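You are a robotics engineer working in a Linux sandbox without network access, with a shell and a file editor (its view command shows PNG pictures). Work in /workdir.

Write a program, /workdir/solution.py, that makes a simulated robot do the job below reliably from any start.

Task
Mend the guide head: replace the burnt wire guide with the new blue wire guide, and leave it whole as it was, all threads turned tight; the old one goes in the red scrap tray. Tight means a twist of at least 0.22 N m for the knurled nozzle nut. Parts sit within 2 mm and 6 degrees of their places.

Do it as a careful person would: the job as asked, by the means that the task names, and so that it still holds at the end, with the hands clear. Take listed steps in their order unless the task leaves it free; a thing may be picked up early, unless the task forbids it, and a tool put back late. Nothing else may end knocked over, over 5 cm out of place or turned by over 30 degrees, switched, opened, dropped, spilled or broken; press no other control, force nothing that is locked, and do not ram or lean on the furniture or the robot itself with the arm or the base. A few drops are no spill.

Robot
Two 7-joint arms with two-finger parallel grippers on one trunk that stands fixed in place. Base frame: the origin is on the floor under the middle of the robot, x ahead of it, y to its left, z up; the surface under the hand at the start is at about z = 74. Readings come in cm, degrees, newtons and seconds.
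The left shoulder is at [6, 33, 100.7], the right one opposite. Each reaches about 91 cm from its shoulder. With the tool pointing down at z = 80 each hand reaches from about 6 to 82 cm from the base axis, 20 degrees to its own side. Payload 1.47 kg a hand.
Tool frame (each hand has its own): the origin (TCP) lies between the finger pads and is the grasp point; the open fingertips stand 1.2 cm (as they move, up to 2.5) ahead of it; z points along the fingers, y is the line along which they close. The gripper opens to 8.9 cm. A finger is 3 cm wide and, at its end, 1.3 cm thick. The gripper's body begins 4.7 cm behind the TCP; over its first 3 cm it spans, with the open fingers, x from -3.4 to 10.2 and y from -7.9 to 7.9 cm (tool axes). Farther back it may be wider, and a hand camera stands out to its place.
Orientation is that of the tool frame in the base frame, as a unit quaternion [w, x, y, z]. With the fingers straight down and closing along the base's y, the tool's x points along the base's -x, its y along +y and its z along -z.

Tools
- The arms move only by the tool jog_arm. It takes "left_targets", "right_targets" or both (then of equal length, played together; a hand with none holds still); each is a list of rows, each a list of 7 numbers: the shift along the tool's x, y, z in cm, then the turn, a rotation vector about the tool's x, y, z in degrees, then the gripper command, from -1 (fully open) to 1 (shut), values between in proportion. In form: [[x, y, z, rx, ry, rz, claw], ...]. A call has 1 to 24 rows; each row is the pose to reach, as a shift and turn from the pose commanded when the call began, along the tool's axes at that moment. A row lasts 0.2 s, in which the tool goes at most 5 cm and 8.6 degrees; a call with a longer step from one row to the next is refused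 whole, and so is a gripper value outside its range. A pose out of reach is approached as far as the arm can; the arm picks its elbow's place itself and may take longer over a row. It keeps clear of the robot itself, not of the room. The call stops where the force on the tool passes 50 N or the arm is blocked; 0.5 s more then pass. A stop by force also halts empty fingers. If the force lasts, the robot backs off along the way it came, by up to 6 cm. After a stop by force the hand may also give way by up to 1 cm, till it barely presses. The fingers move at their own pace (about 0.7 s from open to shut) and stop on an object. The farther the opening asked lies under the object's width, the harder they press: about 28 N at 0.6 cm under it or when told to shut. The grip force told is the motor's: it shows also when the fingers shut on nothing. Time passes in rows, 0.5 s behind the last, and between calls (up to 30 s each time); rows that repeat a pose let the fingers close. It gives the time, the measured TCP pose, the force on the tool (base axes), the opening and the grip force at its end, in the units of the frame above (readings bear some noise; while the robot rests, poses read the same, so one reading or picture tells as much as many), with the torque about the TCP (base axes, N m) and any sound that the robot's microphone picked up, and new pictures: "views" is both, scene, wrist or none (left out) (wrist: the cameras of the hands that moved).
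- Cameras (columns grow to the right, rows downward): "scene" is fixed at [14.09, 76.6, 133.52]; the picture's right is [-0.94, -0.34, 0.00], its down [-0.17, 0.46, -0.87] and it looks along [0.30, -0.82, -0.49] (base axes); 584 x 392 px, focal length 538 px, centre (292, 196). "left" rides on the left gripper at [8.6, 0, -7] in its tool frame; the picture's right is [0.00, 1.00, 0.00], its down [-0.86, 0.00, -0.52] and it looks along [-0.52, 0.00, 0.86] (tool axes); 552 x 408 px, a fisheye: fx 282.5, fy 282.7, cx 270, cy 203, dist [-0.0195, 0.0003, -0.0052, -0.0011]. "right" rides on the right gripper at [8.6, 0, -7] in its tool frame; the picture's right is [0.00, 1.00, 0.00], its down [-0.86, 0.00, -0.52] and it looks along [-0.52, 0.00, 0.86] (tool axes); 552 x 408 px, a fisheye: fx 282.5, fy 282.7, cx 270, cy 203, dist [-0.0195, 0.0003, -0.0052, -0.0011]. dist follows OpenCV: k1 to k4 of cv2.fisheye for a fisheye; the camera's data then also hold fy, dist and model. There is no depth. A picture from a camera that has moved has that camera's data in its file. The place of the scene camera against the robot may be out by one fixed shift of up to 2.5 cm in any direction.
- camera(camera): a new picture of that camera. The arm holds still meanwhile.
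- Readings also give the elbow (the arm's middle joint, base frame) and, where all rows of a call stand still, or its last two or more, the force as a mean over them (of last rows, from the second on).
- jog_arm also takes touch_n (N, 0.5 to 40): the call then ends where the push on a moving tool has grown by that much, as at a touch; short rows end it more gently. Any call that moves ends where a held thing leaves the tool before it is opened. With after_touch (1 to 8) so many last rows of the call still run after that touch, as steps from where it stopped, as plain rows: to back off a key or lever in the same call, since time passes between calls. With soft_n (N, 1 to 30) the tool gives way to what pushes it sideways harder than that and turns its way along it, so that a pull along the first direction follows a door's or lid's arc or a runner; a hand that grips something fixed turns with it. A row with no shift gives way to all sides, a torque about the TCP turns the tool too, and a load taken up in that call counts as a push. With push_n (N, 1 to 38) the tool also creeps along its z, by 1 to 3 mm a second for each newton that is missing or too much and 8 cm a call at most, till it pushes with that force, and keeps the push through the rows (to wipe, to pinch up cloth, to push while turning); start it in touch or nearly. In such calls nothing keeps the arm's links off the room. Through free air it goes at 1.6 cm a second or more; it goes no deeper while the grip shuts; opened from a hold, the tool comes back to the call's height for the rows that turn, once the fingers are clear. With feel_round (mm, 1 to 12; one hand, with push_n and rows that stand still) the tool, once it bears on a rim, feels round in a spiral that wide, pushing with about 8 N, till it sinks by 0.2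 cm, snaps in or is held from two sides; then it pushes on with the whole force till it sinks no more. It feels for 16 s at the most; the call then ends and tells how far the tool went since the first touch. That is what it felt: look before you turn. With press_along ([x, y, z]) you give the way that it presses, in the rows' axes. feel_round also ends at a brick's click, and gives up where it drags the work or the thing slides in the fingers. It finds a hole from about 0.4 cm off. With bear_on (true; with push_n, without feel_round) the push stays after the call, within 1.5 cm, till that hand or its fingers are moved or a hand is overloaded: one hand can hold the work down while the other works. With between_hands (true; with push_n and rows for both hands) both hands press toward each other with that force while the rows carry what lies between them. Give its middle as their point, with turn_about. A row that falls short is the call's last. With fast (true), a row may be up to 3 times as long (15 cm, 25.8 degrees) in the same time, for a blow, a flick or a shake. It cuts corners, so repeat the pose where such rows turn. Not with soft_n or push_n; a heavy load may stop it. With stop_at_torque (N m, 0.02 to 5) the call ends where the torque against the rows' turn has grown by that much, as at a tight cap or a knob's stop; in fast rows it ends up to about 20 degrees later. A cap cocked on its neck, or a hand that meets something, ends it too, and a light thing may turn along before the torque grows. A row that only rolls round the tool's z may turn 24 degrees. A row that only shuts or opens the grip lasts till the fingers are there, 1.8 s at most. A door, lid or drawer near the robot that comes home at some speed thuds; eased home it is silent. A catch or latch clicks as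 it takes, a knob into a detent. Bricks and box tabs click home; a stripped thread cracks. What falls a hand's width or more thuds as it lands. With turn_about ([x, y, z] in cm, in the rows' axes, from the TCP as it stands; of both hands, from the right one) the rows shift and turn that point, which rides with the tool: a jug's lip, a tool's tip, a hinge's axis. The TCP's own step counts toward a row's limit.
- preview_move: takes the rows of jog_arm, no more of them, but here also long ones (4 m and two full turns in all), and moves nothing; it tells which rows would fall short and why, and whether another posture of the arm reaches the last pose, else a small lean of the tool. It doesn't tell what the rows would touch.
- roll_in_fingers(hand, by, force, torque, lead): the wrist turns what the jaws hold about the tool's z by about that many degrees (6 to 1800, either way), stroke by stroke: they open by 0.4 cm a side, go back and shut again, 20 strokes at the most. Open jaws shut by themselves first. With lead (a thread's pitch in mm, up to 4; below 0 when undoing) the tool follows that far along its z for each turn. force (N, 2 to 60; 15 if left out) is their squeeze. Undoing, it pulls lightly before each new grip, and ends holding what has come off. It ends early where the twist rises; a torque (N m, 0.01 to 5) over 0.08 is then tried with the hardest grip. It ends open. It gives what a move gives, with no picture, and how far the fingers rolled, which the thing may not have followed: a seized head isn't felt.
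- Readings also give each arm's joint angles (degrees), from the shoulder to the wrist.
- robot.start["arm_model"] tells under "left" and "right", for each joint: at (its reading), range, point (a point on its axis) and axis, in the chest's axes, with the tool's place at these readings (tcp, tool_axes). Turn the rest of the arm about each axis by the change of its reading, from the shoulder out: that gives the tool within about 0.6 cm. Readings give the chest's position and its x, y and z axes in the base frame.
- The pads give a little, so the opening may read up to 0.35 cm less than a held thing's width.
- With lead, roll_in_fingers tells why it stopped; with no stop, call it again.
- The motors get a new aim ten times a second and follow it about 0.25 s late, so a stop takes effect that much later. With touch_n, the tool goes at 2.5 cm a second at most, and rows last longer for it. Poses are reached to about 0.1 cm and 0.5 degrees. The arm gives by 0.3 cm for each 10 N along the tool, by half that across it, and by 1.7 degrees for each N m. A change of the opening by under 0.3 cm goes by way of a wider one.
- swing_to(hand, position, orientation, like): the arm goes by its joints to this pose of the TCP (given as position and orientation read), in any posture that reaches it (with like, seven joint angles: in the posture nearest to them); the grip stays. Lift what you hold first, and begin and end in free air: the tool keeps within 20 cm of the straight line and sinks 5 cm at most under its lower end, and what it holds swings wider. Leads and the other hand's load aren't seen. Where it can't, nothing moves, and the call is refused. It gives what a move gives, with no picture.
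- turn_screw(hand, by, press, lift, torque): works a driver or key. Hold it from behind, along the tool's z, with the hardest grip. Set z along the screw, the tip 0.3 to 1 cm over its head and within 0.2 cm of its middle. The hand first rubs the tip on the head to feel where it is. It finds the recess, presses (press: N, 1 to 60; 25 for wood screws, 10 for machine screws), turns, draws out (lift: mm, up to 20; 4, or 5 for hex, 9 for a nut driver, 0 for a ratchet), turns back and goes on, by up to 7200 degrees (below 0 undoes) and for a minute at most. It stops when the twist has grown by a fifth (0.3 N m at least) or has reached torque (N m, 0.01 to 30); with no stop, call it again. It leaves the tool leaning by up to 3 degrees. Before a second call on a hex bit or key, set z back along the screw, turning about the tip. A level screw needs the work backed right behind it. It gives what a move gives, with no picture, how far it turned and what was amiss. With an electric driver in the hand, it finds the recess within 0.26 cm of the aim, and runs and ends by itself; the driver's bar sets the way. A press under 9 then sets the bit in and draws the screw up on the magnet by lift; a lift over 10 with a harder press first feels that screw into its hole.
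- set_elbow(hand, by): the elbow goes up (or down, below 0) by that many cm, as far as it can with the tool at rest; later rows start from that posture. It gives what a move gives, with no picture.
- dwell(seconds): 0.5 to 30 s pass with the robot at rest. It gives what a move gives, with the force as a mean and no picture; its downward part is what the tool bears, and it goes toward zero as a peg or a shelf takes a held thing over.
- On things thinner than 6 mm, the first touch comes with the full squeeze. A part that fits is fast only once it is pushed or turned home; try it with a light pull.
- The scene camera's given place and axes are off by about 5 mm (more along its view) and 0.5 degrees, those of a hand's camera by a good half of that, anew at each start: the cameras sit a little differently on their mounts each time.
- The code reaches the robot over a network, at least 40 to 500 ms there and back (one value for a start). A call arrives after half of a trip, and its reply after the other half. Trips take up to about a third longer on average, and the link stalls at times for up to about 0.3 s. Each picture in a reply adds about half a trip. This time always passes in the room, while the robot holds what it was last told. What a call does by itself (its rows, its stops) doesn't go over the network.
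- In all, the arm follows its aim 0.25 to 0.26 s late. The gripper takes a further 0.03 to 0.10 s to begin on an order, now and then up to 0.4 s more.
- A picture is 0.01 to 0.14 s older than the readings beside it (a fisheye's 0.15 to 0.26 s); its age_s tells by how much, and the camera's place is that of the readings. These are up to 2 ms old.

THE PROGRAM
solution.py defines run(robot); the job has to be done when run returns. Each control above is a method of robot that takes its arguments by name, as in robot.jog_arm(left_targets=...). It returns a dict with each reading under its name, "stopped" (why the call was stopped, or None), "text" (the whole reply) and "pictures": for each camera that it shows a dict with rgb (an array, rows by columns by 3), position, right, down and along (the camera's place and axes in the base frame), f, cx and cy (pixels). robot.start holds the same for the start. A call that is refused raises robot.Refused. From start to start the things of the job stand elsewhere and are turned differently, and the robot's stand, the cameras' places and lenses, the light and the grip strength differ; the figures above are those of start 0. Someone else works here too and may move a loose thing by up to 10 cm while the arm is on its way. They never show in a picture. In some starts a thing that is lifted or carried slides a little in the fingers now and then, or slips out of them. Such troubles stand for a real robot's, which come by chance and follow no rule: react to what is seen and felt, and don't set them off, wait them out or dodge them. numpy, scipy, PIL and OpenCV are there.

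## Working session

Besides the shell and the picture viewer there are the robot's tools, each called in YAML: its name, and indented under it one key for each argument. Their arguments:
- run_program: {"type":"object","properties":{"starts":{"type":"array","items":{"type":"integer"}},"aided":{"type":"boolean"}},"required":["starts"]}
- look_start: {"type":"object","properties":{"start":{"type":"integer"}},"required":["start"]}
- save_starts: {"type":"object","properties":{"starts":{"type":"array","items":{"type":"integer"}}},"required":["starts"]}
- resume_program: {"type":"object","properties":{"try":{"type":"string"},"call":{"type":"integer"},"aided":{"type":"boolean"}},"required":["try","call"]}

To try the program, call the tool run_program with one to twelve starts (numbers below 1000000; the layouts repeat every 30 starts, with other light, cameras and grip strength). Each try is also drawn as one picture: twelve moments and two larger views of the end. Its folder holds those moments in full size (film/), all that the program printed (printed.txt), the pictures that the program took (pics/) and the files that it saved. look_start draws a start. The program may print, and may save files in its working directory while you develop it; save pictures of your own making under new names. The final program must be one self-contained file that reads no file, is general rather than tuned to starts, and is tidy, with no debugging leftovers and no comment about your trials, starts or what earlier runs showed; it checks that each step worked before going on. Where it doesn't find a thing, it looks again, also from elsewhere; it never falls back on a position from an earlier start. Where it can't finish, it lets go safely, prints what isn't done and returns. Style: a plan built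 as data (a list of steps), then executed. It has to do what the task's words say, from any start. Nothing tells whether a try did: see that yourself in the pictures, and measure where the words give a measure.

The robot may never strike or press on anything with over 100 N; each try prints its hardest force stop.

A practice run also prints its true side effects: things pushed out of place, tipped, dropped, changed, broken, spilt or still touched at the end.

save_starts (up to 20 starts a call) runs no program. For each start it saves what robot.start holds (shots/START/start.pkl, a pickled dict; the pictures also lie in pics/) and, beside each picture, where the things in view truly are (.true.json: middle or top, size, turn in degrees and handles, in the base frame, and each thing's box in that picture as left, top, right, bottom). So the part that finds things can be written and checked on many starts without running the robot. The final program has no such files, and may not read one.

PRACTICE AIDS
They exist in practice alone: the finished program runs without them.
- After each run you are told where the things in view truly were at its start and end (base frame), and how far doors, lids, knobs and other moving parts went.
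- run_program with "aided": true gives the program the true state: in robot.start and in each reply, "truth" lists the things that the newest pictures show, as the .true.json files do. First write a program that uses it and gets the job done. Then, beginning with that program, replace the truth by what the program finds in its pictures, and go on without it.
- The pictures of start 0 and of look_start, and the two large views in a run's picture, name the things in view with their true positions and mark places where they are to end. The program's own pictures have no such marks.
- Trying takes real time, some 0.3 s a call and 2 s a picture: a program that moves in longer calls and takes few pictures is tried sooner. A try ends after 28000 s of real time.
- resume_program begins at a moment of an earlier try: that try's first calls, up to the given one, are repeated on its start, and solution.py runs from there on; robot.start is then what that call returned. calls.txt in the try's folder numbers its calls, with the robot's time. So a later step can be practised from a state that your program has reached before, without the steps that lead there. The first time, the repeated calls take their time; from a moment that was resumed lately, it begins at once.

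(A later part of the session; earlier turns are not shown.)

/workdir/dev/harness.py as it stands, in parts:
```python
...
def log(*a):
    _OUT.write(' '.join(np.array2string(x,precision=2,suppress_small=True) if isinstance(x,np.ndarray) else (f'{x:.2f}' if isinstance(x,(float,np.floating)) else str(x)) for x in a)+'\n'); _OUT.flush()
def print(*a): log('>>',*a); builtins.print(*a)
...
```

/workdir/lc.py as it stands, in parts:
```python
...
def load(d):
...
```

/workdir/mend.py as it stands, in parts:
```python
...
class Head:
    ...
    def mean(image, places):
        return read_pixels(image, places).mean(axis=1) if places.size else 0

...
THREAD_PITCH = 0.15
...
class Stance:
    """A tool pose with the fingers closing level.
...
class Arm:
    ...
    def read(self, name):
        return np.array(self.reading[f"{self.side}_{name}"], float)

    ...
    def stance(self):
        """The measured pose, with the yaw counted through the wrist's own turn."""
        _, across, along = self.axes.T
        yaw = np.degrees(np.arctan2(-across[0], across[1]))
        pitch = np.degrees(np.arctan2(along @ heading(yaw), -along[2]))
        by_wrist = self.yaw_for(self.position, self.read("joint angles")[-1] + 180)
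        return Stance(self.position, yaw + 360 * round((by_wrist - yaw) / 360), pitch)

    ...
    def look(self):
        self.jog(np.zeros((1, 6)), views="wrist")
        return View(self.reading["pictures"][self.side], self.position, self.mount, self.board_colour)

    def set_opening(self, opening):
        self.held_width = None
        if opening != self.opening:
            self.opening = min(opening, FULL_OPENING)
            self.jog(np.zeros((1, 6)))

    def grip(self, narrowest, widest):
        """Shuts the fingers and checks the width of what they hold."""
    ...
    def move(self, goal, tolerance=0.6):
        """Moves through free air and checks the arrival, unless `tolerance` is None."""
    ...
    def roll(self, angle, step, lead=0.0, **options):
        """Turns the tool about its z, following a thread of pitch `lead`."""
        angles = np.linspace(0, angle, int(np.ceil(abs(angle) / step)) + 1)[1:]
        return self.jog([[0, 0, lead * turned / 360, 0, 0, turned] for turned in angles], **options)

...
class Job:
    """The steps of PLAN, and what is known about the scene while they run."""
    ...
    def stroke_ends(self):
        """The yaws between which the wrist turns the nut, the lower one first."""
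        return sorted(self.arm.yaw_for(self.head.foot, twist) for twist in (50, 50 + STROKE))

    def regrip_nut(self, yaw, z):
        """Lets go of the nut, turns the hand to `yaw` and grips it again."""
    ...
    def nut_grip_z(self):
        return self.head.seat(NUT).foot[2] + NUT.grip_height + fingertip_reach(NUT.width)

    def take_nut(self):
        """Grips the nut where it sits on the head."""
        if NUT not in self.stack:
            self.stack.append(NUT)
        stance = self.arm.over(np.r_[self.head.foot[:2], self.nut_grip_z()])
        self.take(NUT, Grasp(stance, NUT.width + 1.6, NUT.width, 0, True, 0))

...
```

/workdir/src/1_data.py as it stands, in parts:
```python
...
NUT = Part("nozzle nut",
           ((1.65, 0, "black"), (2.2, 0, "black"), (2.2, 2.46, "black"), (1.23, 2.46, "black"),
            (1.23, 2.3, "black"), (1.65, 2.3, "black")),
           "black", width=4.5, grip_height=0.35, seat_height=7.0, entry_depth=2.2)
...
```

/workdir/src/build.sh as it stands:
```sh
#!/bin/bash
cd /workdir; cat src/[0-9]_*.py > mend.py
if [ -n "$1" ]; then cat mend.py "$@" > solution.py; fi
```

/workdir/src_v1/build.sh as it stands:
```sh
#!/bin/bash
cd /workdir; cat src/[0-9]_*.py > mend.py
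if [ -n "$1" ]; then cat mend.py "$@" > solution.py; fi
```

```bash
cd /workdir; grep -l roll_in runs/*/calls.txt; python3 - <<'E'
import pickle,numpy as np
st,calls=pickle.load(open('runs/021_start13/calls.pkl','rb'))
idx=[i for i,(n,k,c) in enumerate(calls) if 'stop_at_torque' in k]
for i in idx: print(i,calls[i][2]['stopped'],calls[i][2]['right_torque'], calls[i][2]['left_torque'])
i=idx[-1]
print(calls[i][2]['text']); print(calls[i+1][2]['text'])
E
cat runs/021_start13/printed.txt; cat runs/021_start11/printed.txt | tail -20
```

```text
runs/005_start0/calls.txt
runs/006_start0/calls.txt
runs/007_start0/calls.txt
runs/008_start0/calls.txt
runs/009_start1/calls.txt
runs/009_start12/calls.txt
runs/009_start2/calls.txt
runs/009_start4/calls.txt
runs/009_start5/calls.txt
runs/009_start9/calls.txt
runs/010_start1/calls.txt
runs/010_start12/calls.txt
runs/010_start2/calls.txt
runs/010_start4/calls.txt
runs/010_start5/calls.txt
runs/010_start9/calls.txt
runs/011_start0/calls.txt
501 None [-0.21, 0.16, -0.02] [-0.02, 0.03, 0.01]
511 None [0.01, -0.05, -0.01] [0.0, -0.01, 0.03]
520 None [-0.04, 0.01, -0.04] [0.02, -0.03, 0.01]
526 None [0.05, -0.04, -0.01] [0.02, 0.02, 0.01]
536 stopped in row 10 (right hand): the torque grew by the amount asked; the commanded pose is now the measured one [0.11, -0.08, -0.29] [-0.01, 0.02, 0.02]
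606 stopped in row 3 (right hand): the torque grew by the amount asked; the commanded pose is now the measured one [0.16, -0.06, 0.04] [-0.04, 0.01, 0.0]
time_s: 1121.3
left_position: [28.1, 44.93, 110.21]
left_orientation: [0.001, -0.634, 0.773, -0.001]
left_contact_force: [0.3, -0.6, -0.3]
left_torque: [-0.04, 0.01, 0.0]
left_width: 8.87
left_finger_force: 0.0
left_joint angles: [7.3, -48.3, -20.3, 130.3, -15.0, 95.7, -109.4]
left_elbow: [-12.25, 37.33, 124.03]
right_position: [33.03, 3.04, 84.72]
right_orientation: [0.001, 0.092, 0.996, -0.001]
right_contact_force: [-0.4, -1.2, -0.6]
right_torque: [0.16, -0.06, 0.04]
right_width: 4.49
right_finger_force: 25.5
right_joint angles: [36.0, 6.7, 17.4, 130.7, -3.1, 43.0, -114.0]
right_elbow: [11.76, -27.09, 129.18]
right joints allow a turn about the tool's z of: [290.0, -60.0]
chest position: [-0.01, -0.0, 100.69]
chest axes: [[1.0, 0.0, 0.0], [0.0, 1.0, 0.0], [0.0, 0.0, 1.0]]
stopped in row 3 (right hand): the torque grew by the amount asked; the commanded pose is now the measured one
time_s: 1122.3
left_position: [28.1, 44.93, 110.21]
left_orientation: [0.001, -0.634, 0.773, -0.001]
left_contact_force: [-0.3, -0.7, -0.2]
left_mean force: [-0.08, 0.12, 0.02]
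left_torque: [0.04, 0.02, 0.02]
left_width: 8.87
left_finger_force: 0.0
left_joint angles: [7.3, -48.3, -20.3, 130.3, -15.0, 95.7, -109.4]
left_elbow: [-12.25, 37.33, 124.03]
right_position: [33.03, 3.04, 84.72]
right_orientation: [0.0, 0.091, 0.996, -0.001]
right_contact_force: [-0.6, -1.6, 1.9]
right_mean force: [-0.46, -0.01, 0.84]
right_torque: [0.04, -0.06, -0.03]
right_width: 4.49
right_finger_force: 24.9
right_joint angles: [36.0, 6.7, 17.4, 130.7, -3.1, 43.0, -114.2]
right_elbow: [11.76, -27.09, 129.18]
right joints allow a turn about the tool's z of: [290.0, -60.0]
chest position: [-0.01, -0.0, 100.69]
chest axes: [[1.0, 0.0, 0.0], [0.0, 1.0, 0.0], [0.0, 0.0, 1.0]]
set aside nozzle nut: the part left the fingers
fit blue wire guide: the part left the fingers
fit jet nozzle: the part left the fingers
The nut is tight at 0.37 N m.
Done: the new guide is in the head and the burnt one in the tray.
set aside retaining ring: the part left the fingers
fit retaining ring: the part left the fingers
fit nozzle nut: the part left the fingers
fit nozzle nut: the nozzle nut is not where it was
fit nozzle nut: the nozzle nut is not where it was
fit nozzle nut: the nozzle nut is not where it was
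fit nozzle nut: the nozzle nut is not where it was
Not done: fit nozzle nut; tighten nozzle nut
```

```bash
cd /workdir; for d in runs/005_start0 runs/008_start0 runs/010_start1 runs/011_start0; do echo $d; ls $d; grep -n roll_in $d/calls.txt | cut -c1-200; grep -i -h -E "roll|twist|tight" $d/out.txt $d/printed.txt 2>/dev/null| cut -c1-260 | tail -6; done
```

```text
runs/005_start0
calls.txt
film
film.png
pics
printed.txt
solution.py
v_a.pkl
v_b.pkl
v_c.pkl
v_d.pkl
v_e.pkl
41:41 81.0 s roll_in_fingers
43:43 113.9 s roll_in_fingers
45:45 158.2 s roll_in_fingers
roll {'by': -180, 'force': 40, 'torque': 1.0, 'lead': -1.5} t 81.0 p [32.98, 13.01, 84.57] err [-0.02  0.01 -0.03] rv [ 0.  -0.1 59.8] F [0.0, 0.0, 0.2] T [0.02, 0.02, -0.02] w 6.71 g 0.0 J7 -168.5 stop None
     ['fingers rolled: -180.0', 'strokes: 2']
roll {'by': -360, 'force': 20, 'lead': -1.5} t 113.9 p [33.03, 13.09, 84.72] err [0.05 0.08 0.15] rv [-0.4 -0.5 59.7] F [0.4, -0.1, -0.3] T [0.01, -0.01, 0.01] w 6.71 g 0.1 J7 -164.1 stop None
     ['fingers rolled: -360.0', 'strokes: 3']
roll {'by': -1800, 'force': 20, 'lead': -1.5} t 158.2 p [32.94, 13.0, 85.53] err [-0.09 -0.09  0.81] rv [ 0.1 -0.2 69.9] F [0.2, -0.7, -1.1] T [-0.01, -0.04, -0.02] w 4.45 g 27.9 J7 -171.0 stop it has come off its thread and is still held
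     ['fingers rolled: -550.0', 'strokes: 4', 'stopped: it has come off its thread and is still held']
runs/008_start0
calls.txt
film
film.png
pics
printed.txt
solution.py
v_new_above.pkl
v_new_done.pkl
v_new_held.pkl
v_new_in.pkl
v_noz_above.pkl
v_noz_done.pkl
v_noz_held.pkl
v_noz_in.pkl
v_nut_above.pkl
v_nut_held.pkl
v_nut_in.pkl
v_ring_above.pkl
v_ring_done.pkl
v_ring_held.pkl
v_ring_in.pkl
v_tight.pkl
41:41 79.5 s roll_in_fingers
43:43 112.3 s roll_in_fingers
45:45 187.9 s roll_in_fingers
221:221 481.7 s roll_in_fingers
roll {'by': 1500, 'force': 15, 'torque': 0.35, 'lead': 1.5} t 481.7 p [32.97, 13.01, 84.84] err [ 0.01 -0.01 -0.28] rv [   0.7    0.4 -123.8] F [-0.3, 0.0, -0.4] T [0.02, -0.01, 0.02] w 6.71 g 0.0 J7 11.0 stop the twist at the wrist rose to the torque asked fo
     ['fingers rolled: 1079.0', 'strokes: 8']
   truth tight [('blue', [33.0, 13.0, 82.8], -138.0, 0), ('retaining', [33.0, 13.0, 83.3], -95.0, 0), ('jet', [33.0, 13.0, 85.3], -91.0, 0), ('knurled', [33.0, 13.0, 83.3], -154.0, 0), ('burnt', [57.0, -2.4, 75.7], -97.0, 98)]
runs/010_start1
cal.pkl
calls.txt
film
film.png
log.pkl
out.txt
pics
printed.txt
solution.py
27:27 105.1 s roll_in_fingers
28:28 184.4 s roll_in_fingers
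29:29 258.5 s roll_in_fingers
30:30 293.0 s roll_in_fingers
roll {'by': -1500, 'force': 20, 'lead': -1.5} t 184.4 p [33.03, 8.02, 85.37] err [0.05 0.01 0.31] rv [-1.000e+00  1.000e-01 -1.173e+02] F [0.9, -0.4, -0.1] T [0.02, -0.01, -0.02] w 6.65 g 0.0 J7 -1.5 stop 
     ['fingers rolled: -635.0', 'strokes: 8']
roll {'by': -1500, 'force': 20, 'lead': -1.5} t 258.5 p [32.69, 7.75, 86.92] err [-0.34 -0.27  1.55] rv [-0.6  0.4 73.5] F [0.5, 0.0, -0.2] T [-0.02, 0.03, -0.01] w 6.76 g 0.0 J7 -175.7 stop 
     ['fingers rolled: -911.0', 'strokes: 7']
roll {'by': -1500, 'force': 20, 'lead': -1.5} t 293.0 p [32.69, 7.69, 87.5] err [ 0.   -0.06  0.58] rv [-0.3  0.1  0.9] F [0.9, 0.5, 0.5] T [0.03, -0.02, 0.03] w 2.35 g 27.7 J7 -112.6 stop the grip shut on nothing
     ['fingers rolled: -91.0', 'strokes: 3']
runs/011_start0
calls.txt
film
film.png
out.txt
pics
printed.txt
solution.py
v_a.pkl
v_b.pkl
v_c.pkl
v_d.pkl
v_e.pkl
41:41 79.5 s roll_in_fingers
43:43 112.3 s roll_in_fingers
45:45 187.9 s roll_in_fingers
221:221 476.3 s roll_in_fingers
```

```bash
cd /workdir; sed -n 535,540p runs/021_start13/calls.txt; python3 - <<'E'
import pickle,numpy as np
for r,s in (('021_start8','right'),('021_start6','left'),('021_start13','right')):
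    st,calls=pickle.load(open(f'runs/{r}/calls.pkl','rb'))
    print(r,[(i+1,list(k)[0]) for i,(n,k,c) in enumerate(calls) if 'stop_at_torque' in k and c['stopped']])
for t in st['truth']: print(t)
E
cat > solution.py <<'E'
import numpy as np
def run(robot):
    side='left' if robot.start['left_width']<6 else 'right'
    def jog(rows,**k): return robot.jog_arm(**{side+'_targets':[[*r,1.0] for r in rows]},**k)
    def meas(tag):
        T=[jog([[0]*6]*2,views='none')[side+'_torque'][2] for _ in range(12)]
        r=jog([[0]*6],views='wrist')
        tr={t['name'].split()[0]:t.get('turn') for t in r['truth'] if t['name'].split()[0] in('knurled','guide')}
        print(tag,'T %.2f sd %.2f'%(np.mean(T),np.std(T)),'J7',r[side+'_joint angles'][-1],tr,'z',r[side+'_position'][2])
    for i in range(14):
        meas(i); jog([[0,0,0,0,0,a] for a in (1,2,3)],views='none')
    for i in range(12):
        meas(-i); jog([[0,0,0,0,0,-a] for a in (1,2,3)],views='none')
E
```

```text
535 1043.9 s jog_arm
536 1044.8 s jog_arm
537 1047.2 s jog_arm
538 1048.2 s jog_arm
539 1049.2 s jog_arm
540 1050.2 s jog_arm
021_start8 [(631, 'right_targets')]
021_start6 [(600, 'left_targets')]
021_start13 [(537, 'right_targets'), (607, 'right_targets')]
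{'name': 'blue wire guide', 'centre': [49.1, -10.3, 76.4], 'size': [2.0, 2.0, 2.9], 'yaw': -102.0, 'tilt': 0, 'foot_top_z': [75.0, 77.9]}
{'name': 'jet nozzle', 'centre': [33.0, 3.0, 85.3], 'size': [3.2, 3.2, 2.8], 'yaw': -90.0, 'tilt': 0, 'foot_top_z': [83.9, 86.7]}
{'name': 'knurled nozzle nut', 'centre': [33.0, 3.0, 83.3], 'size': [4.4, 4.4, 2.6], 'yaw': -90.0, 'tilt': 0, 'foot_top_z': [82.0, 84.5]}
{'name': 'red scrap tray', 'top': [31.0, -14.0, 75.4], 'size': [9.0, 7.0], 'yaw': -90.0}
{'name': 'guide head', 'centre': [33.0, 3.0, 78.9], 'size': [13.0, 10.0, 7.8], 'yaw': -90.0, 'tilt': 0, 'foot_top_z': [75.0, 82.8]}
{'name': 'red scrap tray', 'centre': [31.0, -14.0, 76.2], 'size': [10.0, 8.0, 2.5], 'yaw': -90.0, 'tilt': 0, 'foot_top_z': [75.0, 77.5]}
{'name': 'guide kit board', 'centre': [37.0, 3.0, 75.4], 'size': [50.0, 30.0, 2.8], 'yaw': -90.0, 'tilt': 0, 'foot_top_z': [74.0, 76.8]}
{'name': 'red parts case', 'centre': [43.0, -45.5, 74.8], 'size': [8.8, 5.0, 1.7], 'yaw': 7.0, 'tilt': 0, 'foot_top_z': [74.0, 75.7]}
{'name': 'blue parts case', 'centre': [29.0, -46.0, 74.8], 'size': [8.8, 5.0, 1.7], 'yaw': -8.0, 'tilt': 0, 'foot_top_z': [74.0, 75.7]}
{'name': 'guide head leaflet', 'centre': [73.1, 2.1, 87.3], 'size': [42.0, 19.3, 26.5], 'yaw': -94.0, 'tilt': 0, 'foot_top_z': [74.0, 100.5]}
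```

```bash
cd /workdir; sed -i "s/t.get('turn')/t.get('yaw')/" solution.py
```

```text
(no output)
```

resume_program:
  try: "021_start13"
  call: 537
  aided: true

```text
start 13: the program ran to its end; ended at 1410 s after 364 calls; force stops 0; side effects: guide nozzle is still touched; guide nut is still touched; picture: runs/022_start13/film.png
truly, at the start (base frame, cm): blue wire guide middle [49.1, -10.3, 76.4], turned -102.0 degrees; jet nozzle middle [33.0, 3.0, 85.3], turned -90.0 degrees; knurled nozzle nut middle [33.0, 3.0, 83.3], turned -90.0 degrees; red scrap tray top [31.0, -14.0, 75.4], turned -90.0 degrees; guide head middle [33.0, 3.0, 78.9], turned -90.0 degrees; red scrap tray middle [31.0, -14.0, 76.2], turned -90.0 degrees; guide kit board middle [37.0, 3.0, 75.4], turned -90.0 degrees; red parts case middle [43.0, -45.5, 74.8], turned 7.0 degrees; blue parts case middle [29.0, -46.0, 74.8], turned -8.0 degrees; guide head leaflet middle [73.1, 2.1, 87.3], turned -94.0 degrees
truly, at the end (base frame, cm): blue wire guide middle [33.1, 3.1, 82.8], turned -64.0 degrees; jet nozzle middle [33.1, 3.1, 85.3], turned 140.0 degrees; knurled nozzle nut middle [33.1, 3.1, 83.6], turned -21.0 degrees; burnt wire guide middle [30.9, -14.0, 76.8], turned -91.0 degrees; red scrap tray top [31.0, -14.0, 75.4], turned -90.0 degrees; guide head middle [33.1, 3.1, 78.9], turned -90.0 degrees; guide kit board middle [37.0, 3.0, 75.4], turned -90.0 degrees; red scrap tray middle [31.0, -14.0, 76.2], turned -90.0 degrees; guide head leaflet middle [73.1, 2.1, 87.3], turned -94.0 degrees
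truly, parts that move: brown mailer left inner wall turns from 90 (shut) to 0 (open) degrees: 0 at the start, 0 to 0 on the way, 0 at the end
0 T 0.01 sd 0.02 J7 111.8 {'knurled': -24.0, 'guide': -94.0} z 87.36
1 T 0.02 sd 0.02 J7 114.7 {'knurled': -25.0, 'guide': -94.0} z 87.36
2 T 0.02 sd 0.03 J7 117.8 {'knurled': -27.0, 'guide': -94.0} z 87.35
3 T 0.01 sd 0.02 J7 120.7 {'knurled': -29.0, 'guide': -94.0} z 87.34
4 T 0.01 sd 0.02 J7 123.7 {'knurled': -31.0, 'guide': -94.0} z 87.34
5 T 0.00 sd 0.02 J7 126.7 {'knurled': -34.0, 'guide': -94.0} z 87.34
6 T 0.00 sd 0.02 J7 129.5 {'knurled': -35.0, 'guide': -94.0} z 87.34
7 T 0.01 sd 0.03 J7 132.7 {'knurled': -38.0, 'guide': -94.0} z 87.34
8 T 0.01 sd 0.02 J7 135.8 {'knurled': -40.0, 'guide': -94.0} z 87.33
9 T -0.00 sd 0.02 J7 138.7 {'knurled': -42.0, 'guide': -94.0} z 87.33
10 T 0.02 sd 0.02 J7 141.6 {'knurled': -45.0, 'guide': -94.0} z 87.32
11 T 0.02 sd 0.02 J7 144.7 {'knurled': -46.0, 'guide': -94.0} z 87.32
12 T 0.03 sd 0.02 J7 147.7 {'knurled': -49.0, 'guide': -94.0} z 87.32
13 T 0.02 sd 0.03 J7 150.5 {'knurled': -51.0, 'guide': -94.0} z 87.32
0 T 0.02 sd 0.02 J7 153.6 {'knurled': -53.0, 'guide': -94.0} z 87.32
-1 T -0.02 sd 0.02 J7 150.8 {'knurled': -52.0, 'guide': -94.0} z 87.32
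-2 T -0.03 sd 0.02 J7 148.0 {'knurled': -50.0, 'guide': -94.0} z 87.32
-3 T -0.01 sd 0.03 J7 144.7 {'knurled': -47.0, 'guide': -94.0} z 87.32
-4 T -0.02 sd 0.02 J7 141.7 {'knurled': -44.0, 'guide': -94.0} z 87.32
-5 T -0.02 sd 0.02 J7 138.9 {'knurled': -41.0, 'guide': -94.0} z 87.33
-6 T -0.02 sd 0.02 J7 136.1 {'knurled': -39.0, 'guide': -94.0} z 87.32
-7 T -0.02 sd 0.02 J7 133.1 {'knurled': -36.0, 'guide': -94.0} z 87.33
-8 T -0.02 sd 0.02 J7 130.1 {'knurled': -33.0, 'guide': -94.0} z 87.32
-9 T -0.02 sd 0.01 J7 127.0 {'knurled': -30.0, 'guide': -94.0} z 87.33
-10 T -0.02 sd 0.03 J7 123.9 {'knurled': -27.0, 'guide': -94.0} z 87.33
-11 T -0.03 sd 0.03 J7 120.9 {'knurled': -24.0, 'guide': -94.0} z 87.33
```

```bash
cd /workdir; cat > dev/tq.py <<'E'

def _meas(j,tag):
    arm=j.arm; T=[]
    for _ in range(12):
        arm.jog(np.zeros((2,6))); T.append(arm.read('torque')[2])
    arm.look()
    tr={t['name'].split()[0]:t.get('yaw') for t in arm.reading['truth'] if t['name'].split()[0]=='knurled' or t['name']=='guide head'}
    log(tag,'T %.2f sd %.2f'%(np.mean(T),np.std(T)),'yaw',arm.stance.yaw,tr,'F',arm.read('mean force') if arm.side+'_mean force' in arm.reading else '')
    return np.mean(T)
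def experiment(j):
    arm=j.arm; j.take_nut(); j.regrip_nut(j.stroke_ends()[0]+30,j.nut_grip_z())
    for i in range(12):
        _meas(j,'undo'); arm.roll(-2.5,1)
    arm.roll(-150,15,THREAD_PITCH)
    log(arm.roll(200,15,THREAD_PITCH,stop_at_torque=0.12))
    for i in range(16):
        if _meas(j,'do')>0.33: break
        arm.roll(2.5,1)
    arm.set_opening(NUT.width+1.2); arm.grip(NUT.width,NUT.width)
    for i in range(12):
        _meas(j,'undo'); arm.roll(-2.5,1)
Job.experiment=experiment
PLAN=[('prepare',),('experiment',)]
E
src/build.sh dev/harness.py dev/tq.py
```

```text
(no output)
```

run_program:
  starts: [13,6,8]
  aided: true

```text
start 13: the program ran to its end; ended at 740 s after 644 calls; force stops 0; side effects: none; picture: runs/023_start13/film.png
truly, at the start (base frame, cm): blue wire guide middle [49.1, -10.3, 76.4], turned -102.0 degrees; jet nozzle middle [33.0, 3.0, 85.3], turned -90.0 degrees; knurled nozzle nut middle [33.0, 3.0, 83.3], turned -90.0 degrees; red scrap tray top [31.0, -14.0, 75.4], turned -90.0 degrees; guide head middle [33.0, 3.0, 78.9], turned -90.0 degrees; red scrap tray middle [31.0, -14.0, 76.2], turned -90.0 degrees; guide kit board middle [37.0, 3.0, 75.4], turned -90.0 degrees; red parts case middle [43.0, -45.5, 74.8], turned 7.0 degrees; blue parts case middle [29.0, -46.0, 74.8], turned -8.0 degrees; guide head leaflet middle [73.1, 2.1, 87.3], turned -94.0 degrees
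truly, at the end (base frame, cm): blue wire guide middle [49.1, -10.3, 76.4], turned -102.0 degrees; jet nozzle middle [33.0, 3.0, 85.3], turned -91.0 degrees; knurled nozzle nut middle [33.0, 3.0, 83.3], turned -105.0 degrees; red scrap tray top [31.0, -14.0, 75.4], turned -90.0 degrees; guide head middle [33.0, 3.0, 78.9], turned -91.0 degrees; guide kit board middle [37.0, 3.0, 75.4], turned -90.0 degrees; red scrap tray middle [31.0, -14.0, 76.2], turned -90.0 degrees; guide head leaflet middle [73.1, 2.1, 87.3], turned -94.0 degrees
Done: the new guide is in the head and the burnt one in the tray.

start 6: the program ran to its end; ended at 816 s after 554 calls; force stops 0; side effects: none; picture: runs/023_start6/film.png
truly, at the start (base frame, cm): blue wire guide middle [53.1, -0.9, 76.4], turned -175.0 degrees; jet nozzle middle [38.0, 3.0, 85.3], turned -90.0 degrees; knurled nozzle nut middle [38.0, 3.0, 83.3], turned -90.0 degrees; red scrap tray top [36.5, -10.6, 75.4], turned -86.0 degrees; guide head middle [38.0, 3.0, 78.9], turned -90.0 degrees; red scrap tray middle [36.5, -10.6, 76.2], turned -86.0 degrees; guide kit board middle [42.0, 3.0, 75.4], turned -90.0 degrees
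truly, at the end (base frame, cm): blue wire guide middle [53.1, -0.9, 76.4], turned -175.0 degrees; jet nozzle middle [38.0, 3.1, 85.3], turned -90.0 degrees; knurled nozzle nut middle [38.0, 3.1, 83.3], turned -78.0 degrees; red scrap tray top [36.5, -10.6, 75.4], turned -86.0 degrees; guide head middle [38.0, 3.1, 78.9], turned -90.0 degrees; guide kit board middle [42.0, 3.0, 75.4], turned -90.0 degrees; red scrap tray middle [36.5, -10.6, 76.2], turned -86.0 degrees; blue parts case middle [34.0, -46.0, 74.8], turned -8.0 degrees; brown mailer left inner wall middle [38.1, -57.6, 74.1], turned to 0.0 degrees (shut 90.0, open 0.0); brown mailer left wall top middle [38.1, -60.7, 74.1], turned to 0.0 degrees (shut 90.0, open 0.0); red parts case middle [48.0, -45.5, 74.8], turned 7.0 degrees; guide head leaflet middle [74.7, 1.0, 87.3], turned -79.0 degrees; brown mailer left front ear middle [30.1, -65.0, 74.1], turned to -0.0 degrees (shut 90.0, open 0.0); brown mailer left outer wall middle [38.1, -64.0, 74.1], turned to -0.0 degrees (shut 90.0, open 0.0); brown mailer left back ear middle [46.1, -64.9, 74.1], turned to 0.0 degrees (shut 90.0, open 0.0)
truly, parts that move: brown mailer left inner wall turns from 90 (shut) to 0 (open) degrees: 0 at the start, 0 to 0 on the way, 0 at the end; brown mailer left wall top turns from 90 (shut) to 0 (open) degrees: 0 at the start, 0 to 0 on the way, 0 at the end; brown mailer left front ear turns from 90 (shut) to 0 (open) degrees: -0 at the start, -0 to -0 on the way, -0 at the end; brown mailer left outer wall turns from 90 (shut) to 0 (open) degrees: -0 at the start, -0 to -0 on the way, -0 at the end; brown mailer left back ear turns from 90 (shut) to 0 (open) degrees: 0 at the start, 0 to 0 on the way, 0 at the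 end
Done: the new guide is in the head and the burnt one in the tray.

start 8: the program ran to its end; ended at 707 s after 644 calls; force stops 0; side effects: none; picture: runs/023_start8/film.png
truly, at the start (base frame, cm): blue wire guide middle [43.5, 8.2, 76.4], turned 17.0 degrees; jet nozzle middle [33.0, 8.0, 85.3], turned -90.0 degrees; knurled nozzle nut middle [33.0, 8.0, 83.3], turned -90.0 degrees; red scrap tray top [34.8, -8.7, 75.4], turned 30.0 degrees; red scrap tray middle [34.8, -8.7, 76.2], turned 30.0 degrees; guide head middle [33.0, 8.0, 78.9], turned -90.0 degrees; guide kit board middle [37.0, 8.0, 75.4], turned -90.0 degrees; red parts case middle [43.0, -40.5, 74.8], turned 7.0 degrees; blue parts case middle [29.0, -41.0, 74.8], turned -8.0 degrees
truly, at the end (base frame, cm): blue wire guide middle [43.5, 8.2, 76.4], turned 17.0 degrees; jet nozzle middle [32.9, 8.0, 85.3], turned -91.0 degrees; knurled nozzle nut middle [32.9, 8.0, 83.3], turned -103.0 degrees; red scrap tray top [34.8, -8.7, 75.4], turned 30.0 degrees; guide head middle [32.9, 8.0, 78.9], turned -91.0 degrees; guide kit board middle [37.0, 8.0, 75.4], turned -90.0 degrees; red scrap tray middle [34.8, -8.7, 76.2], turned 30.0 degrees; guide head leaflet middle [70.6, 7.8, 87.3], turned -87.0 degrees
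Done: the new guide is in the head and the burnt one in the tray.
```

```bash
cd /workdir; for s in 13 6 8; do echo == $s; grep -E "^(undo|do|True|False)" runs/023_start$s/out.txt | sed "s/'knurled'/n/; s/'guide'/h/" | cut -c1-100; done
```

```text
== 13
undo T -0.05 sd 0.05 yaw -206.82 {n: -90.0, h: -90.0} F [-0.2   0.23  0.43]
undo T -0.05 sd 0.05 yaw -204.49 {n: -87.0, h: -90.0} F [-0.02 -0.39  0.13]
undo T -0.04 sd 0.05 yaw -202.15 {n: -85.0, h: -90.0} F [-1.5   1.75  0.07]
undo T -0.03 sd 0.05 yaw -199.58 {n: -82.0, h: -90.0} F [-0.5   0.27  0.08]
undo T 0.00 sd 0.05 yaw -196.79 {n: -79.0, h: -90.0} F [0.33 0.29 0.46]
undo T -0.01 sd 0.04 yaw -194.59 {n: -76.0, h: -90.0} F [-1.51 -2.23  0.86]
undo T 0.01 sd 0.03 yaw -191.93 {n: -73.0, h: -90.0} F [0.08 0.05 0.12]
undo T -0.00 sd 0.04 yaw -189.76 {n: -71.0, h: -90.0} F [0.11 0.15 0.05]
undo T 0.01 sd 0.03 yaw -186.99 {n: -68.0, h: -90.0} F [-0.05 -0.28  0.21]
undo T -0.02 sd 0.03 yaw -184.36 {n: -65.0, h: -90.0} F [ 0.52  0.49 -0.07]
undo T -0.01 sd 0.03 yaw -181.95 {n: -63.0, h: -90.0} F [ 0.46  0.14 -0.25]
undo T 0.02 sd 0.04 yaw -179.43 {n: -60.0, h: -90.0} F [-0.24  0.13  0.27]
True
do T 0.01 sd 0.07 yaw -210.02 {n: -90.0, h: -90.0} F [-0.39 -0.1   0.56]
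do T 0.01 sd 0.07 yaw -212.27 {n: -92.0, h: -90.0} F [-0.15  0.09  1.02]
do T 0.09 sd 0.04 yaw -214.66 {n: -95.0, h: -90.0} F [-2.04  1.85  0.86]
do T 0.09 sd 0.03 yaw -217.30 {n: -97.0, h: -90.0} F [ 0.   -0.2  -1.82]
do T 0.12 sd 0.10 yaw -219.62 {n: -99.0, h: -90.0} F [-0.04  0.17 -0.35]
do T 0.14 sd 0.08 yaw -222.20 {n: -102.0, h: -90.0} F [-0.38 -0.97  5.06]
do T 0.27 sd 0.12 yaw -224.77 {n: -104.0, h: -90.0} F [-0.36 -1.39  5.32]
do T 0.26 sd 0.12 yaw -227.13 {n: -106.0, h: -90.0} F [-0.01 -0.17  3.37]
do T 0.31 sd 0.12 yaw -229.54 {n: -107.0, h: -91.0} F [-1.84  1.36  3.45]
do T 0.28 sd 0.09 yaw -231.95 {n: -108.0, h: -91.0} F [-0.15 -0.5   3.07]
do T 0.27 sd 0.10 yaw -234.41 {n: -109.0, h: -91.0} F [-0.98  1.    2.95]
do T 0.31 sd 0.10 yaw -236.97 {n: -109.0, h: -91.0} F [-0.23  0.22  3.  ]
do T 0.25 sd 0.09 yaw -239.75 {n: -110.0, h: -91.0} F [0.3  2.98 2.18]
do T 0.22 sd 0.08 yaw -242.10 {n: -110.0, h: -91.0} F [ 1.42 -2.27  0.05]
do T 0.19 sd 0.11 yaw -244.68 {n: -111.0, h: -91.0} F [-3.17 -1.11  0.07]
do T 0.11 sd 0.08 yaw -247.32 {n: -111.0, h: -91.0} F [ 1.97 -1.17 -0.01]
undo T -0.05 sd 0.06 yaw -250.05 {n: -111.0, h: -91.0} F [-0.3  -0.27  0.28]
undo T -0.13 sd 0.12 yaw -247.57 {n: -110.0, h: -91.0} F [ 0.58 -0.95  0.13]
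undo T -0.11 sd 0.12 yaw -245.00 {n: -110.0, h: -91.0} F [-0.26 -0.1   0.14]
undo T -0.13 sd 0.11 yaw -242.52 {n: -109.0, h: -91.0} F [ 2.5  -1.11  0.06]
undo T -0.04 sd 0.10 yaw -239.90 {n: -109.0, h: -91.0} F [ 0.45  3.37 -0.36]
undo T -0.01 sd 0.06 yaw -237.49 {n: -109.0, h: -91.0} F [-1.91  2.12  0.14]
undo T -0.02 sd 0.06 yaw -234.92 {n: -109.0, h: -91.0} F [ 1.78 -1.94  0.11]
undo T 0.05 sd 0.06 yaw -232.31 {n: -109.0, h: -91.0} F [-2.05  1.83  0.1 ]
undo T 0.06 sd 0.07 yaw -229.90 {n: -109.0, h: -91.0} F [ 1.95 -1.92  0.14]
undo T -0.14 sd 0.08 yaw -227.65 {n: -108.0, h: -91.0} F [-0.26  0.13  0.98]
undo T -0.26 sd 0.10 yaw -225.18 {n: -107.0, h: -91.0} F [ 1.87 -1.51  0.44]
undo T -0.21 sd 0.07 yaw -222.56 {n: -106.0, h: -91.0} F [-0.58  0.    0.98]
== 6
undo T -0.05 sd 0.06 yaw 36.83 {n: -89.0, h: -90.0} F [0.45 0.55 0.58]
undo T -0.06 sd 0.04 yaw 39.62 {n: -86.0, h: -90.0} F [-0.33 -0.02  0.78]
undo T -0.02 sd 0.05 yaw 41.94 {n: -82.0, h: -90.0} F [0.27 0.09 0.76]
undo T -0.00 sd 0.04 yaw 44.52 {n: -79.0, h: -90.0} F [0.13 0.2  3.34]
undo T -0.02 sd 0.03 yaw 47.03 {n: -77.0, h: -90.0} F [-0.08  0.26  3.17]
undo T -0.01 sd 0.03 yaw 49.69 {n: -74.0, h: -90.0} F [-0.27  0.35  2.8 ]
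undo T -0.00 sd 0.04 yaw 52.10 {n: -71.0, h: -90.0} F [-0.99 -1.47  3.35]
undo T 0.00 sd 0.02 yaw 54.26 {n: -69.0, h: -90.0} F [-0.12  0.06 -0.24]
undo T -0.00 sd 0.03 yaw 56.97 {n: -66.0, h: -90.0} F [-0.48  0.    2.51]
undo T 0.01 sd 0.04 yaw 59.59 {n: -63.0, h: -90.0} F [-0.02  0.32  2.84]
undo T -0.01 sd 0.03 yaw 62.10 {n: -61.0, h: -90.0} F [ 2.19 -1.12  2.36]
undo T -0.02 sd 0.04 yaw 64.58 {n: -57.0, h: -90.0} F [-1.43 -2.15  0.55]
True
do T -0.03 sd 0.05 yaw 32.41 {n: -88.0, h: -90.0} F [ 0.36 -0.36  0.9 ]
do T 0.02 sd 0.09 yaw 30.02 {n: -90.0, h: -90.0} F [-0.14  0.27  0.98]
do T 0.07 sd 0.07 yaw 27.29 {n: -93.0, h: -90.0} F [-0.34 -0.11  0.77]
do T 0.03 sd 0.07 yaw 24.96 {n: -95.0, h: -90.0} F [-0.06 -0.22  0.07]
do T 0.01 sd 0.10 yaw 22.49 {n: -97.0, h: -90.0} F [ 0.01  0.07 -0.03]
do T 0.08 sd 0.13 yaw 20.04 {n: -100.0, h: -90.0} F [-0.3  -0.11 -3.58]
do T 0.13 sd 0.14 yaw 17.72 {n: -102.0, h: -90.0} F [-0.08 -0.48 -0.24]
do T 0.18 sd 0.17 yaw 14.95 {n: -104.0, h: -90.0} F [ 0.17 -0.2  -0.06]
do T 0.36 sd 0.16 yaw 12.74 {n: -106.0, h: -90.0} F [-0.39 -0.4  -0.12]
undo T 0.16 sd 0.22 yaw 12.74 {n: -107.0, h: -90.0} F [0.98 3.04 0.35]
undo T -0.14 sd 0.11 yaw 14.82 {n: -106.0, h: -90.0} F [ 2.41 -2.28  0.42]
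undo T -0.17 sd 0.11 yaw 17.38 {n: -103.0, h: -90.0} F [-0.06 -0.07  0.71]
undo T -0.09 sd 0.13 yaw 19.70 {n: -101.0, h: -90.0} F [0.01 0.31 0.5 ]
undo T -0.05 sd 0.09 yaw 22.37 {n: -98.0, h: -90.0} F [-0.26 -0.22  0.75]
undo T -0.02 sd 0.10 yaw 24.96 {n: -95.0, h: -90.0} F [-0.41  0.05  0.94]
undo T -0.02 sd 0.10 yaw 27.41 {n: -93.0, h: -90.0} F [ 0.24 -0.01  0.85]
undo T -0.02 sd 0.08 yaw 29.91 {n: -90.0, h: -90.0} F [-0.97 -2.32  0.33]
undo T -0.01 sd 0.07 yaw 32.27 {n: -88.0, h: -90.0} F [ 0.03 -0.24  0.99]
undo T -0.00 sd 0.05 yaw 34.91 {n: -85.0, h: -90.0} F [-0.18  0.06  0.82]
undo T 0.00 sd 0.06 yaw 37.45 {n: -83.0, h: -90.0} F [-0.24  0.37  0.83]
undo T 0.02 sd 0.04 yaw 40.13 {n: -80.0, h: -90.0} F [ 0.13  0.04 -0.18]
== 8
undo T -0.02 sd 0.04 yaw -203.54 {n: -90.0, h: -90.0} F [0.31 0.06 0.41]
undo T -0.05 sd 0.05 yaw -200.98 {n: -87.0, h: -90.0} F [1.34 2.54 2.28]
undo T -0.02 sd 0.03 yaw -198.64 {n: -85.0, h: -90.0} F [ 0.18 -0.03  0.36]
undo T -0.01 sd 0.05 yaw -196.10 {n: -82.0, h: -90.0} F [1.59 3.49 0.47]
undo T -0.00 sd 0.04 yaw -193.55 {n: -79.0, h: -90.0} F [0.16 0.17 0.69]
undo T 0.01 sd 0.03 yaw -190.91 {n: -76.0, h: -90.0} F [-0.02  0.18  0.35]
undo T -0.01 sd 0.03 yaw -188.26 {n: -74.0, h: -90.0} F [-1.19 -2.82  0.78]
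undo T -0.01 sd 0.03 yaw -185.96 {n: -71.0, h: -90.0} F [1.75 3.4  0.06]
undo T 0.01 sd 0.04 yaw -183.44 {n: -68.0, h: -90.0} F [-0.13  0.18  0.52]
undo T -0.03 sd 0.04 yaw -181.15 {n: -66.0, h: -90.0} F [-0.4  -0.12  3.15]
undo T -0.01 sd 0.03 yaw -178.28 {n: -63.0, h: -90.0} F [1.41 1.91 2.58]
undo T -0.00 sd 0.03 yaw -176.10 {n: -60.0, h: -90.0} F [0.35 0.37 3.18]
True
do T -0.00 sd 0.03 yaw -211.47 {n: -91.0, h: -90.0} F [-0.24  0.7   0.88]
do T 0.05 sd 0.06 yaw -213.83 {n: -94.0, h: -90.0} F [-0.06  0.25  0.83]
do T 0.08 sd 0.05 yaw -216.11 {n: -96.0, h: -90.0} F [0.   0.11 0.82]
do T 0.11 sd 0.04 yaw -218.65 {n: -98.0, h: -90.0} F [ 0.38 -0.24  0.41]
do T 0.13 sd 0.07 yaw -221.22 {n: -101.0, h: -90.0} F [-0.16  0.59 -0.18]
do T 0.22 sd 0.11 yaw -223.54 {n: -103.0, h: -90.0} F [-1.68 -3.68  0.63]
do T 0.24 sd 0.11 yaw -226.05 {n: -105.0, h: -90.0} F [-3.37  1.11  0.53]
do T 0.25 sd 0.12 yaw -228.52 {n: -106.0, h: -90.0} F [-3.91 -0.97  0.84]
do T 0.23 sd 0.08 yaw -231.08 {n: -107.0, h: -91.0} F [ 1.84 -1.32  0.76]
do T 0.25 sd 0.12 yaw -233.34 {n: -107.0, h: -91.0} F [-2.12  1.49  0.25]
do T 0.16 sd 0.11 yaw -236.31 {n: -108.0, h: -91.0} F [ 1.97 -1.6   0.72]
do T 0.13 sd 0.11 yaw -238.67 {n: -108.0, h: -91.0} F [-2.3   1.07  0.11]
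do T 0.11 sd 0.13 yaw -241.08 {n: -108.0, h: -91.0} F [-3.29 -3.36  0.5 ]
do T 0.12 sd 0.13 yaw -243.76 {n: -108.0, h: -91.0} F [-1.92 -2.54  0.53]
do T 0.02 sd 0.13 yaw -246.43 {n: -108.0, h: -91.0} F [-0.2   0.94 -0.55]
do T -0.03 sd 0.10 yaw -249.06 {n: -108.0, h: -91.0} F [ 2.22  3.75 -0.3 ]
undo T -0.10 sd 0.08 yaw -251.70 {n: -108.0, h: -91.0} F [ 0.24 -0.24  1.89]
undo T -0.18 sd 0.06 yaw -248.90 {n: -107.0, h: -91.0} F [0.19 0.08 0.64]
undo T -0.16 sd 0.11 yaw -246.74 {n: -106.0, h: -91.0} F [3.39 1.14 1.52]
undo T -0.13 sd 0.04 yaw -244.11 {n: -106.0, h: -91.0} F [ 1.89 -2.16  0.98]
undo T -0.09 sd 0.08 yaw -241.59 {n: -106.0, h: -91.0} F [ 0.14 -0.03  0.83]
undo T -0.04 sd 0.13 yaw -238.67 {n: -105.0, h: -91.0} F [ 0.08 -0.5   0.55]
undo T 0.06 sd 0.10 yaw -236.21 {n: -105.0, h: -91.0} F [-0.25  0.38  0.41]
undo T 0.03 sd 0.10 yaw -233.74 {n: -105.0, h: -91.0} F [0.38 0.04 0.46]
undo T 0.02 sd 0.12 yaw -231.18 {n: -105.0, h: -91.0} F [ 0.21 -0.07  0.54]
undo T 0.13 sd 0.11 yaw -228.67 {n: -105.0, h: -91.0} F [ 2.82 -0.69  0.56]
undo T 0.18 sd 0.06 yaw -226.16 {n: -105.0, h: -91.0} F [ 0.68 -0.1   0.69]
undo T -0.15 sd 0.08 yaw -224.20 {n: -105.0, h: -91.0} F [ 2.63 -0.56  0.75]
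```

```bash
cd /workdir; cat > dev/tq.py <<'E'

def _meas(j,tag,n=6):
    arm=j.arm; T=[0]
    for _ in range(n):
        arm.jog(np.zeros((2,6))); T.append(arm.read('torque')[2])
    arm.look()
    tr={t['name'][0]:t.get('yaw') for t in arm.reading['truth'] if t['name'].split()[0]=='knurled' or t['name']=='guide head'}
    log('M',tag,'T',np.array(T[1:]),'mean',np.mean(T[1:] or [0.]),'yaw',arm.stance.yaw,tr,'w',arm.read('width'),arm.read('finger_force'))
def experiment(j):
    arm=j.arm; j.take_nut()
    def reset():
        arm.set_opening(NUT.width+1.2); arm.move(Stance(np.r_[j.head.foot[:2],j.nut_grip_z()],np.mean(j.stroke_ends())),tolerance=0.04); arm.grip(NUT.width,NUT.width)
        arm.roll(-70,15,THREAD_PITCH); _meas(j,'reset',0)
    for tq in (0.3,0.4,0.55):
        reset()
        arm.reading=r=arm.robot.roll_in_fingers(hand=arm.side,by=150,torque=tq,lead=1.5,force=15)
        arm.held_width=None; arm.opening=float(arm.read('width'))
        log('M',[l for l in r['text'].split('\n') if not l.startswith(('left','right','chest','time'))])
        _meas(j,f'roll {tq}',0)
    for step,tq in ((3,0.35),(6,0.35),(3,0.5)):
        reset()
        log('M',arm.roll(100,15,THREAD_PITCH,stop_at_torque=0.12)); _meas(j,'first stop',0)
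        log('M',arm.roll(30,step,stop_at_torque=tq),arm.read('torque')); _meas(j,f'own {step} {tq}')
    for step in (3,6):
        reset()
        log('M',arm.roll(100,15,THREAD_PITCH,stop_at_torque=0.12)); _meas(j,'first stop',0)
        log('M',arm.roll(24,step),arm.read('torque')); _meas(j,f'blind {step}')
Job.experiment=experiment
PLAN=[('prepare',),('experiment',)]
E
src/build.sh dev/harness.py dev/tq.py; python3 - <<'E'
import pickle,glob,numpy as np
for d in sorted(glob.glob('runs/01[679]_*')+glob.glob('runs/021_*')):
    st,calls=pickle.load(open(d+'/calls.pkl','rb'))
    T=[t for n,k,c in calls for t in c.get('truth') or [] if t['name'].startswith('knurled')]
    G=[max(c['left_finger_force'],c['right_finger_force']) for n,k,c in calls if 'left_finger_force' in c]
    print(d,T[-1]['yaw'],T[-1]['centre'],'grip',np.median([g for g in G if g>10]))
E
```

```text
runs/016_start1 152.0 [33.0, 8.0, 83.3] grip 27.8
runs/017_start18 121.0 [33.0, 18.0, 83.3] grip 26.8
runs/017_start20 113.0 [53.0, 8.0, 83.3] grip 27.9
runs/017_start3 -172.0 [67.2, -6.4, 83.3] grip 25.8
runs/017_start7 85.0 [43.0, 13.0, 83.3] grip 27.8
runs/019_start16 102.0 [38.0, 13.0, 83.3] grip 27.8
runs/019_start2 5.0 [33.0, 3.0, 83.3] grip 27.8
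runs/019_start4 -5.0 [49.6, 8.1, 76.3] grip 27.8
runs/019_start9 -127.0 [44.5, 8.0, 76.3] grip 27.7
runs/021_start0 9.0 [33.0, 13.0, 83.3] grip 27.7
runs/021_start10 -28.0 [33.0, 8.0, 83.3] grip 27.8
runs/021_start11 156.0 [40.3, 9.5, 76.9] grip 27.8
runs/021_start12 105.0 [33.0, 13.0, 83.3] grip 27.8
runs/021_start13 51.0 [33.0, 3.0, 83.3] grip 27.7
runs/021_start5 71.0 [32.8, 8.0, 83.3] grip 27.8
runs/021_start6 -151.0 [38.0, 3.0, 83.3] grip 27.8
runs/021_start8 -68.0 [33.0, 8.0, 83.3] grip 27.6
```

run_program:
  starts: [13,6,8]
  aided: true

```text
start 13: the program ran to its end; ended at 355 s after 206 calls; force stops 0; side effects: none; picture: runs/024_start13/film.png
truly, at the start (base frame, cm): blue wire guide middle [49.1, -10.3, 76.4], turned -102.0 degrees; jet nozzle middle [33.0, 3.0, 85.3], turned -90.0 degrees; knurled nozzle nut middle [33.0, 3.0, 83.3], turned -90.0 degrees; red scrap tray top [31.0, -14.0, 75.4], turned -90.0 degrees; guide head middle [33.0, 3.0, 78.9], turned -90.0 degrees; red scrap tray middle [31.0, -14.0, 76.2], turned -90.0 degrees; guide kit board middle [37.0, 3.0, 75.4], turned -90.0 degrees; red parts case middle [43.0, -45.5, 74.8], turned 7.0 degrees; blue parts case middle [29.0, -46.0, 74.8], turned -8.0 degrees; guide head leaflet middle [73.1, 2.1, 87.3], turned -94.0 degrees
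truly, at the end (base frame, cm): blue wire guide middle [49.1, -10.3, 76.4], turned -102.0 degrees; jet nozzle middle [33.0, 3.0, 85.3], turned -90.0 degrees; knurled nozzle nut middle [33.0, 3.0, 83.3], turned -104.0 degrees; red scrap tray top [31.0, -14.0, 75.4], turned -90.0 degrees; guide head middle [33.0, 3.0, 78.9], turned -90.0 degrees; guide kit board middle [37.0, 3.0, 75.4], turned -90.0 degrees; red scrap tray middle [31.0, -14.0, 76.2], turned -90.0 degrees; guide head leaflet middle [73.1, 2.1, 87.3], turned -94.0 degrees
Done: the new guide is in the head and the burnt one in the tray.

start 6: the program ran to its end; ended at 394 s after 194 calls; force stops 0; side effects: none; picture: runs/024_start6/film.png
truly, at the start (base frame, cm): blue wire guide middle [53.1, -0.9, 76.4], turned -175.0 degrees; jet nozzle middle [38.0, 3.0, 85.3], turned -90.0 degrees; knurled nozzle nut middle [38.0, 3.0, 83.3], turned -90.0 degrees; red scrap tray top [36.5, -10.6, 75.4], turned -86.0 degrees; guide head middle [38.0, 3.0, 78.9], turned -90.0 degrees; red scrap tray middle [36.5, -10.6, 76.2], turned -86.0 degrees; guide kit board middle [42.0, 3.0, 75.4], turned -90.0 degrees
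truly, at the end (base frame, cm): blue wire guide middle [53.1, -0.9, 76.4], turned -175.0 degrees; jet nozzle middle [37.9, 3.0, 85.3], turned -91.0 degrees; knurled nozzle nut middle [37.9, 3.0, 83.3], turned -107.0 degrees; red scrap tray top [36.5, -10.6, 75.4], turned -86.0 degrees; guide head middle [37.9, 3.0, 78.9], turned -91.0 degrees; guide kit board middle [42.0, 3.0, 75.4], turned -90.0 degrees; red scrap tray middle [36.5, -10.6, 76.2], turned -86.0 degrees; blue parts case middle [34.0, -46.0, 74.8], turned -8.0 degrees; brown mailer left inner wall middle [38.1, -57.6, 74.1], turned to 0.0 degrees (shut 90.0, open 0.0); brown mailer left wall top middle [38.1, -60.7, 74.1], turned to 0.0 degrees (shut 90.0, open 0.0); red parts case middle [48.0, -45.5, 74.8], turned 7.0 degrees; guide head leaflet middle [74.7, 1.0, 87.3], turned -79.0 degrees; brown mailer left front ear middle [30.1, -65.0, 74.1], turned to -0.0 degrees (shut 90.0, open 0.0); brown mailer left outer wall middle [38.1, -64.0, 74.1], turned to -0.0 degrees (shut 90.0, open 0.0); brown mailer left back ear middle [46.1, -64.9, 74.1], turned to 0.0 degrees (shut 90.0, open 0.0)
truly, parts that move: brown mailer left inner wall turns from 90 (shut) to 0 (open) degrees: 0 at the start, 0 to 0 on the way, 0 at the end; brown mailer left wall top turns from 90 (shut) to 0 (open) degrees: 0 at the start, 0 to 0 on the way, 0 at the end; brown mailer left front ear turns from 90 (shut) to 0 (open) degrees: -0 at the start, -0 to -0 on the way, -0 at the end; brown mailer left outer wall turns from 90 (shut) to 0 (open) degrees: -0 at the start, -0 to -0 on the way, -0 at the end; brown mailer left back ear turns from 90 (shut) to 0 (open) degrees: 0 at the start, 0 to 0 on the way, 0 at the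 end
Done: the new guide is in the head and the burnt one in the tray.

start 8: the program ran to its end; ended at 317 s after 200 calls; force stops 0; side effects: none; picture: runs/024_start8/film.png
truly, at the start (base frame, cm): blue wire guide middle [43.5, 8.2, 76.4], turned 17.0 degrees; jet nozzle middle [33.0, 8.0, 85.3], turned -90.0 degrees; knurled nozzle nut middle [33.0, 8.0, 83.3], turned -90.0 degrees; red scrap tray top [34.8, -8.7, 75.4], turned 30.0 degrees; red scrap tray middle [34.8, -8.7, 76.2], turned 30.0 degrees; guide head middle [33.0, 8.0, 78.9], turned -90.0 degrees; guide kit board middle [37.0, 8.0, 75.4], turned -90.0 degrees; red parts case middle [43.0, -40.5, 74.8], turned 7.0 degrees; blue parts case middle [29.0, -41.0, 74.8], turned -8.0 degrees
truly, at the end (base frame, cm): blue wire guide middle [43.5, 8.2, 76.4], turned 17.0 degrees; jet nozzle middle [32.9, 8.0, 85.3], turned -90.0 degrees; knurled nozzle nut middle [32.9, 8.0, 83.3], turned -104.0 degrees; red scrap tray top [34.8, -8.7, 75.4], turned 30.0 degrees; guide head middle [32.9, 8.0, 78.9], turned -90.0 degrees; guide kit board middle [37.0, 8.0, 75.4], turned -90.0 degrees; red scrap tray middle [34.8, -8.7, 76.2], turned 30.0 degrees; guide head leaflet middle [70.6, 7.8, 87.3], turned -87.0 degrees
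Done: the new guide is in the head and the burnt one in the tray.
```

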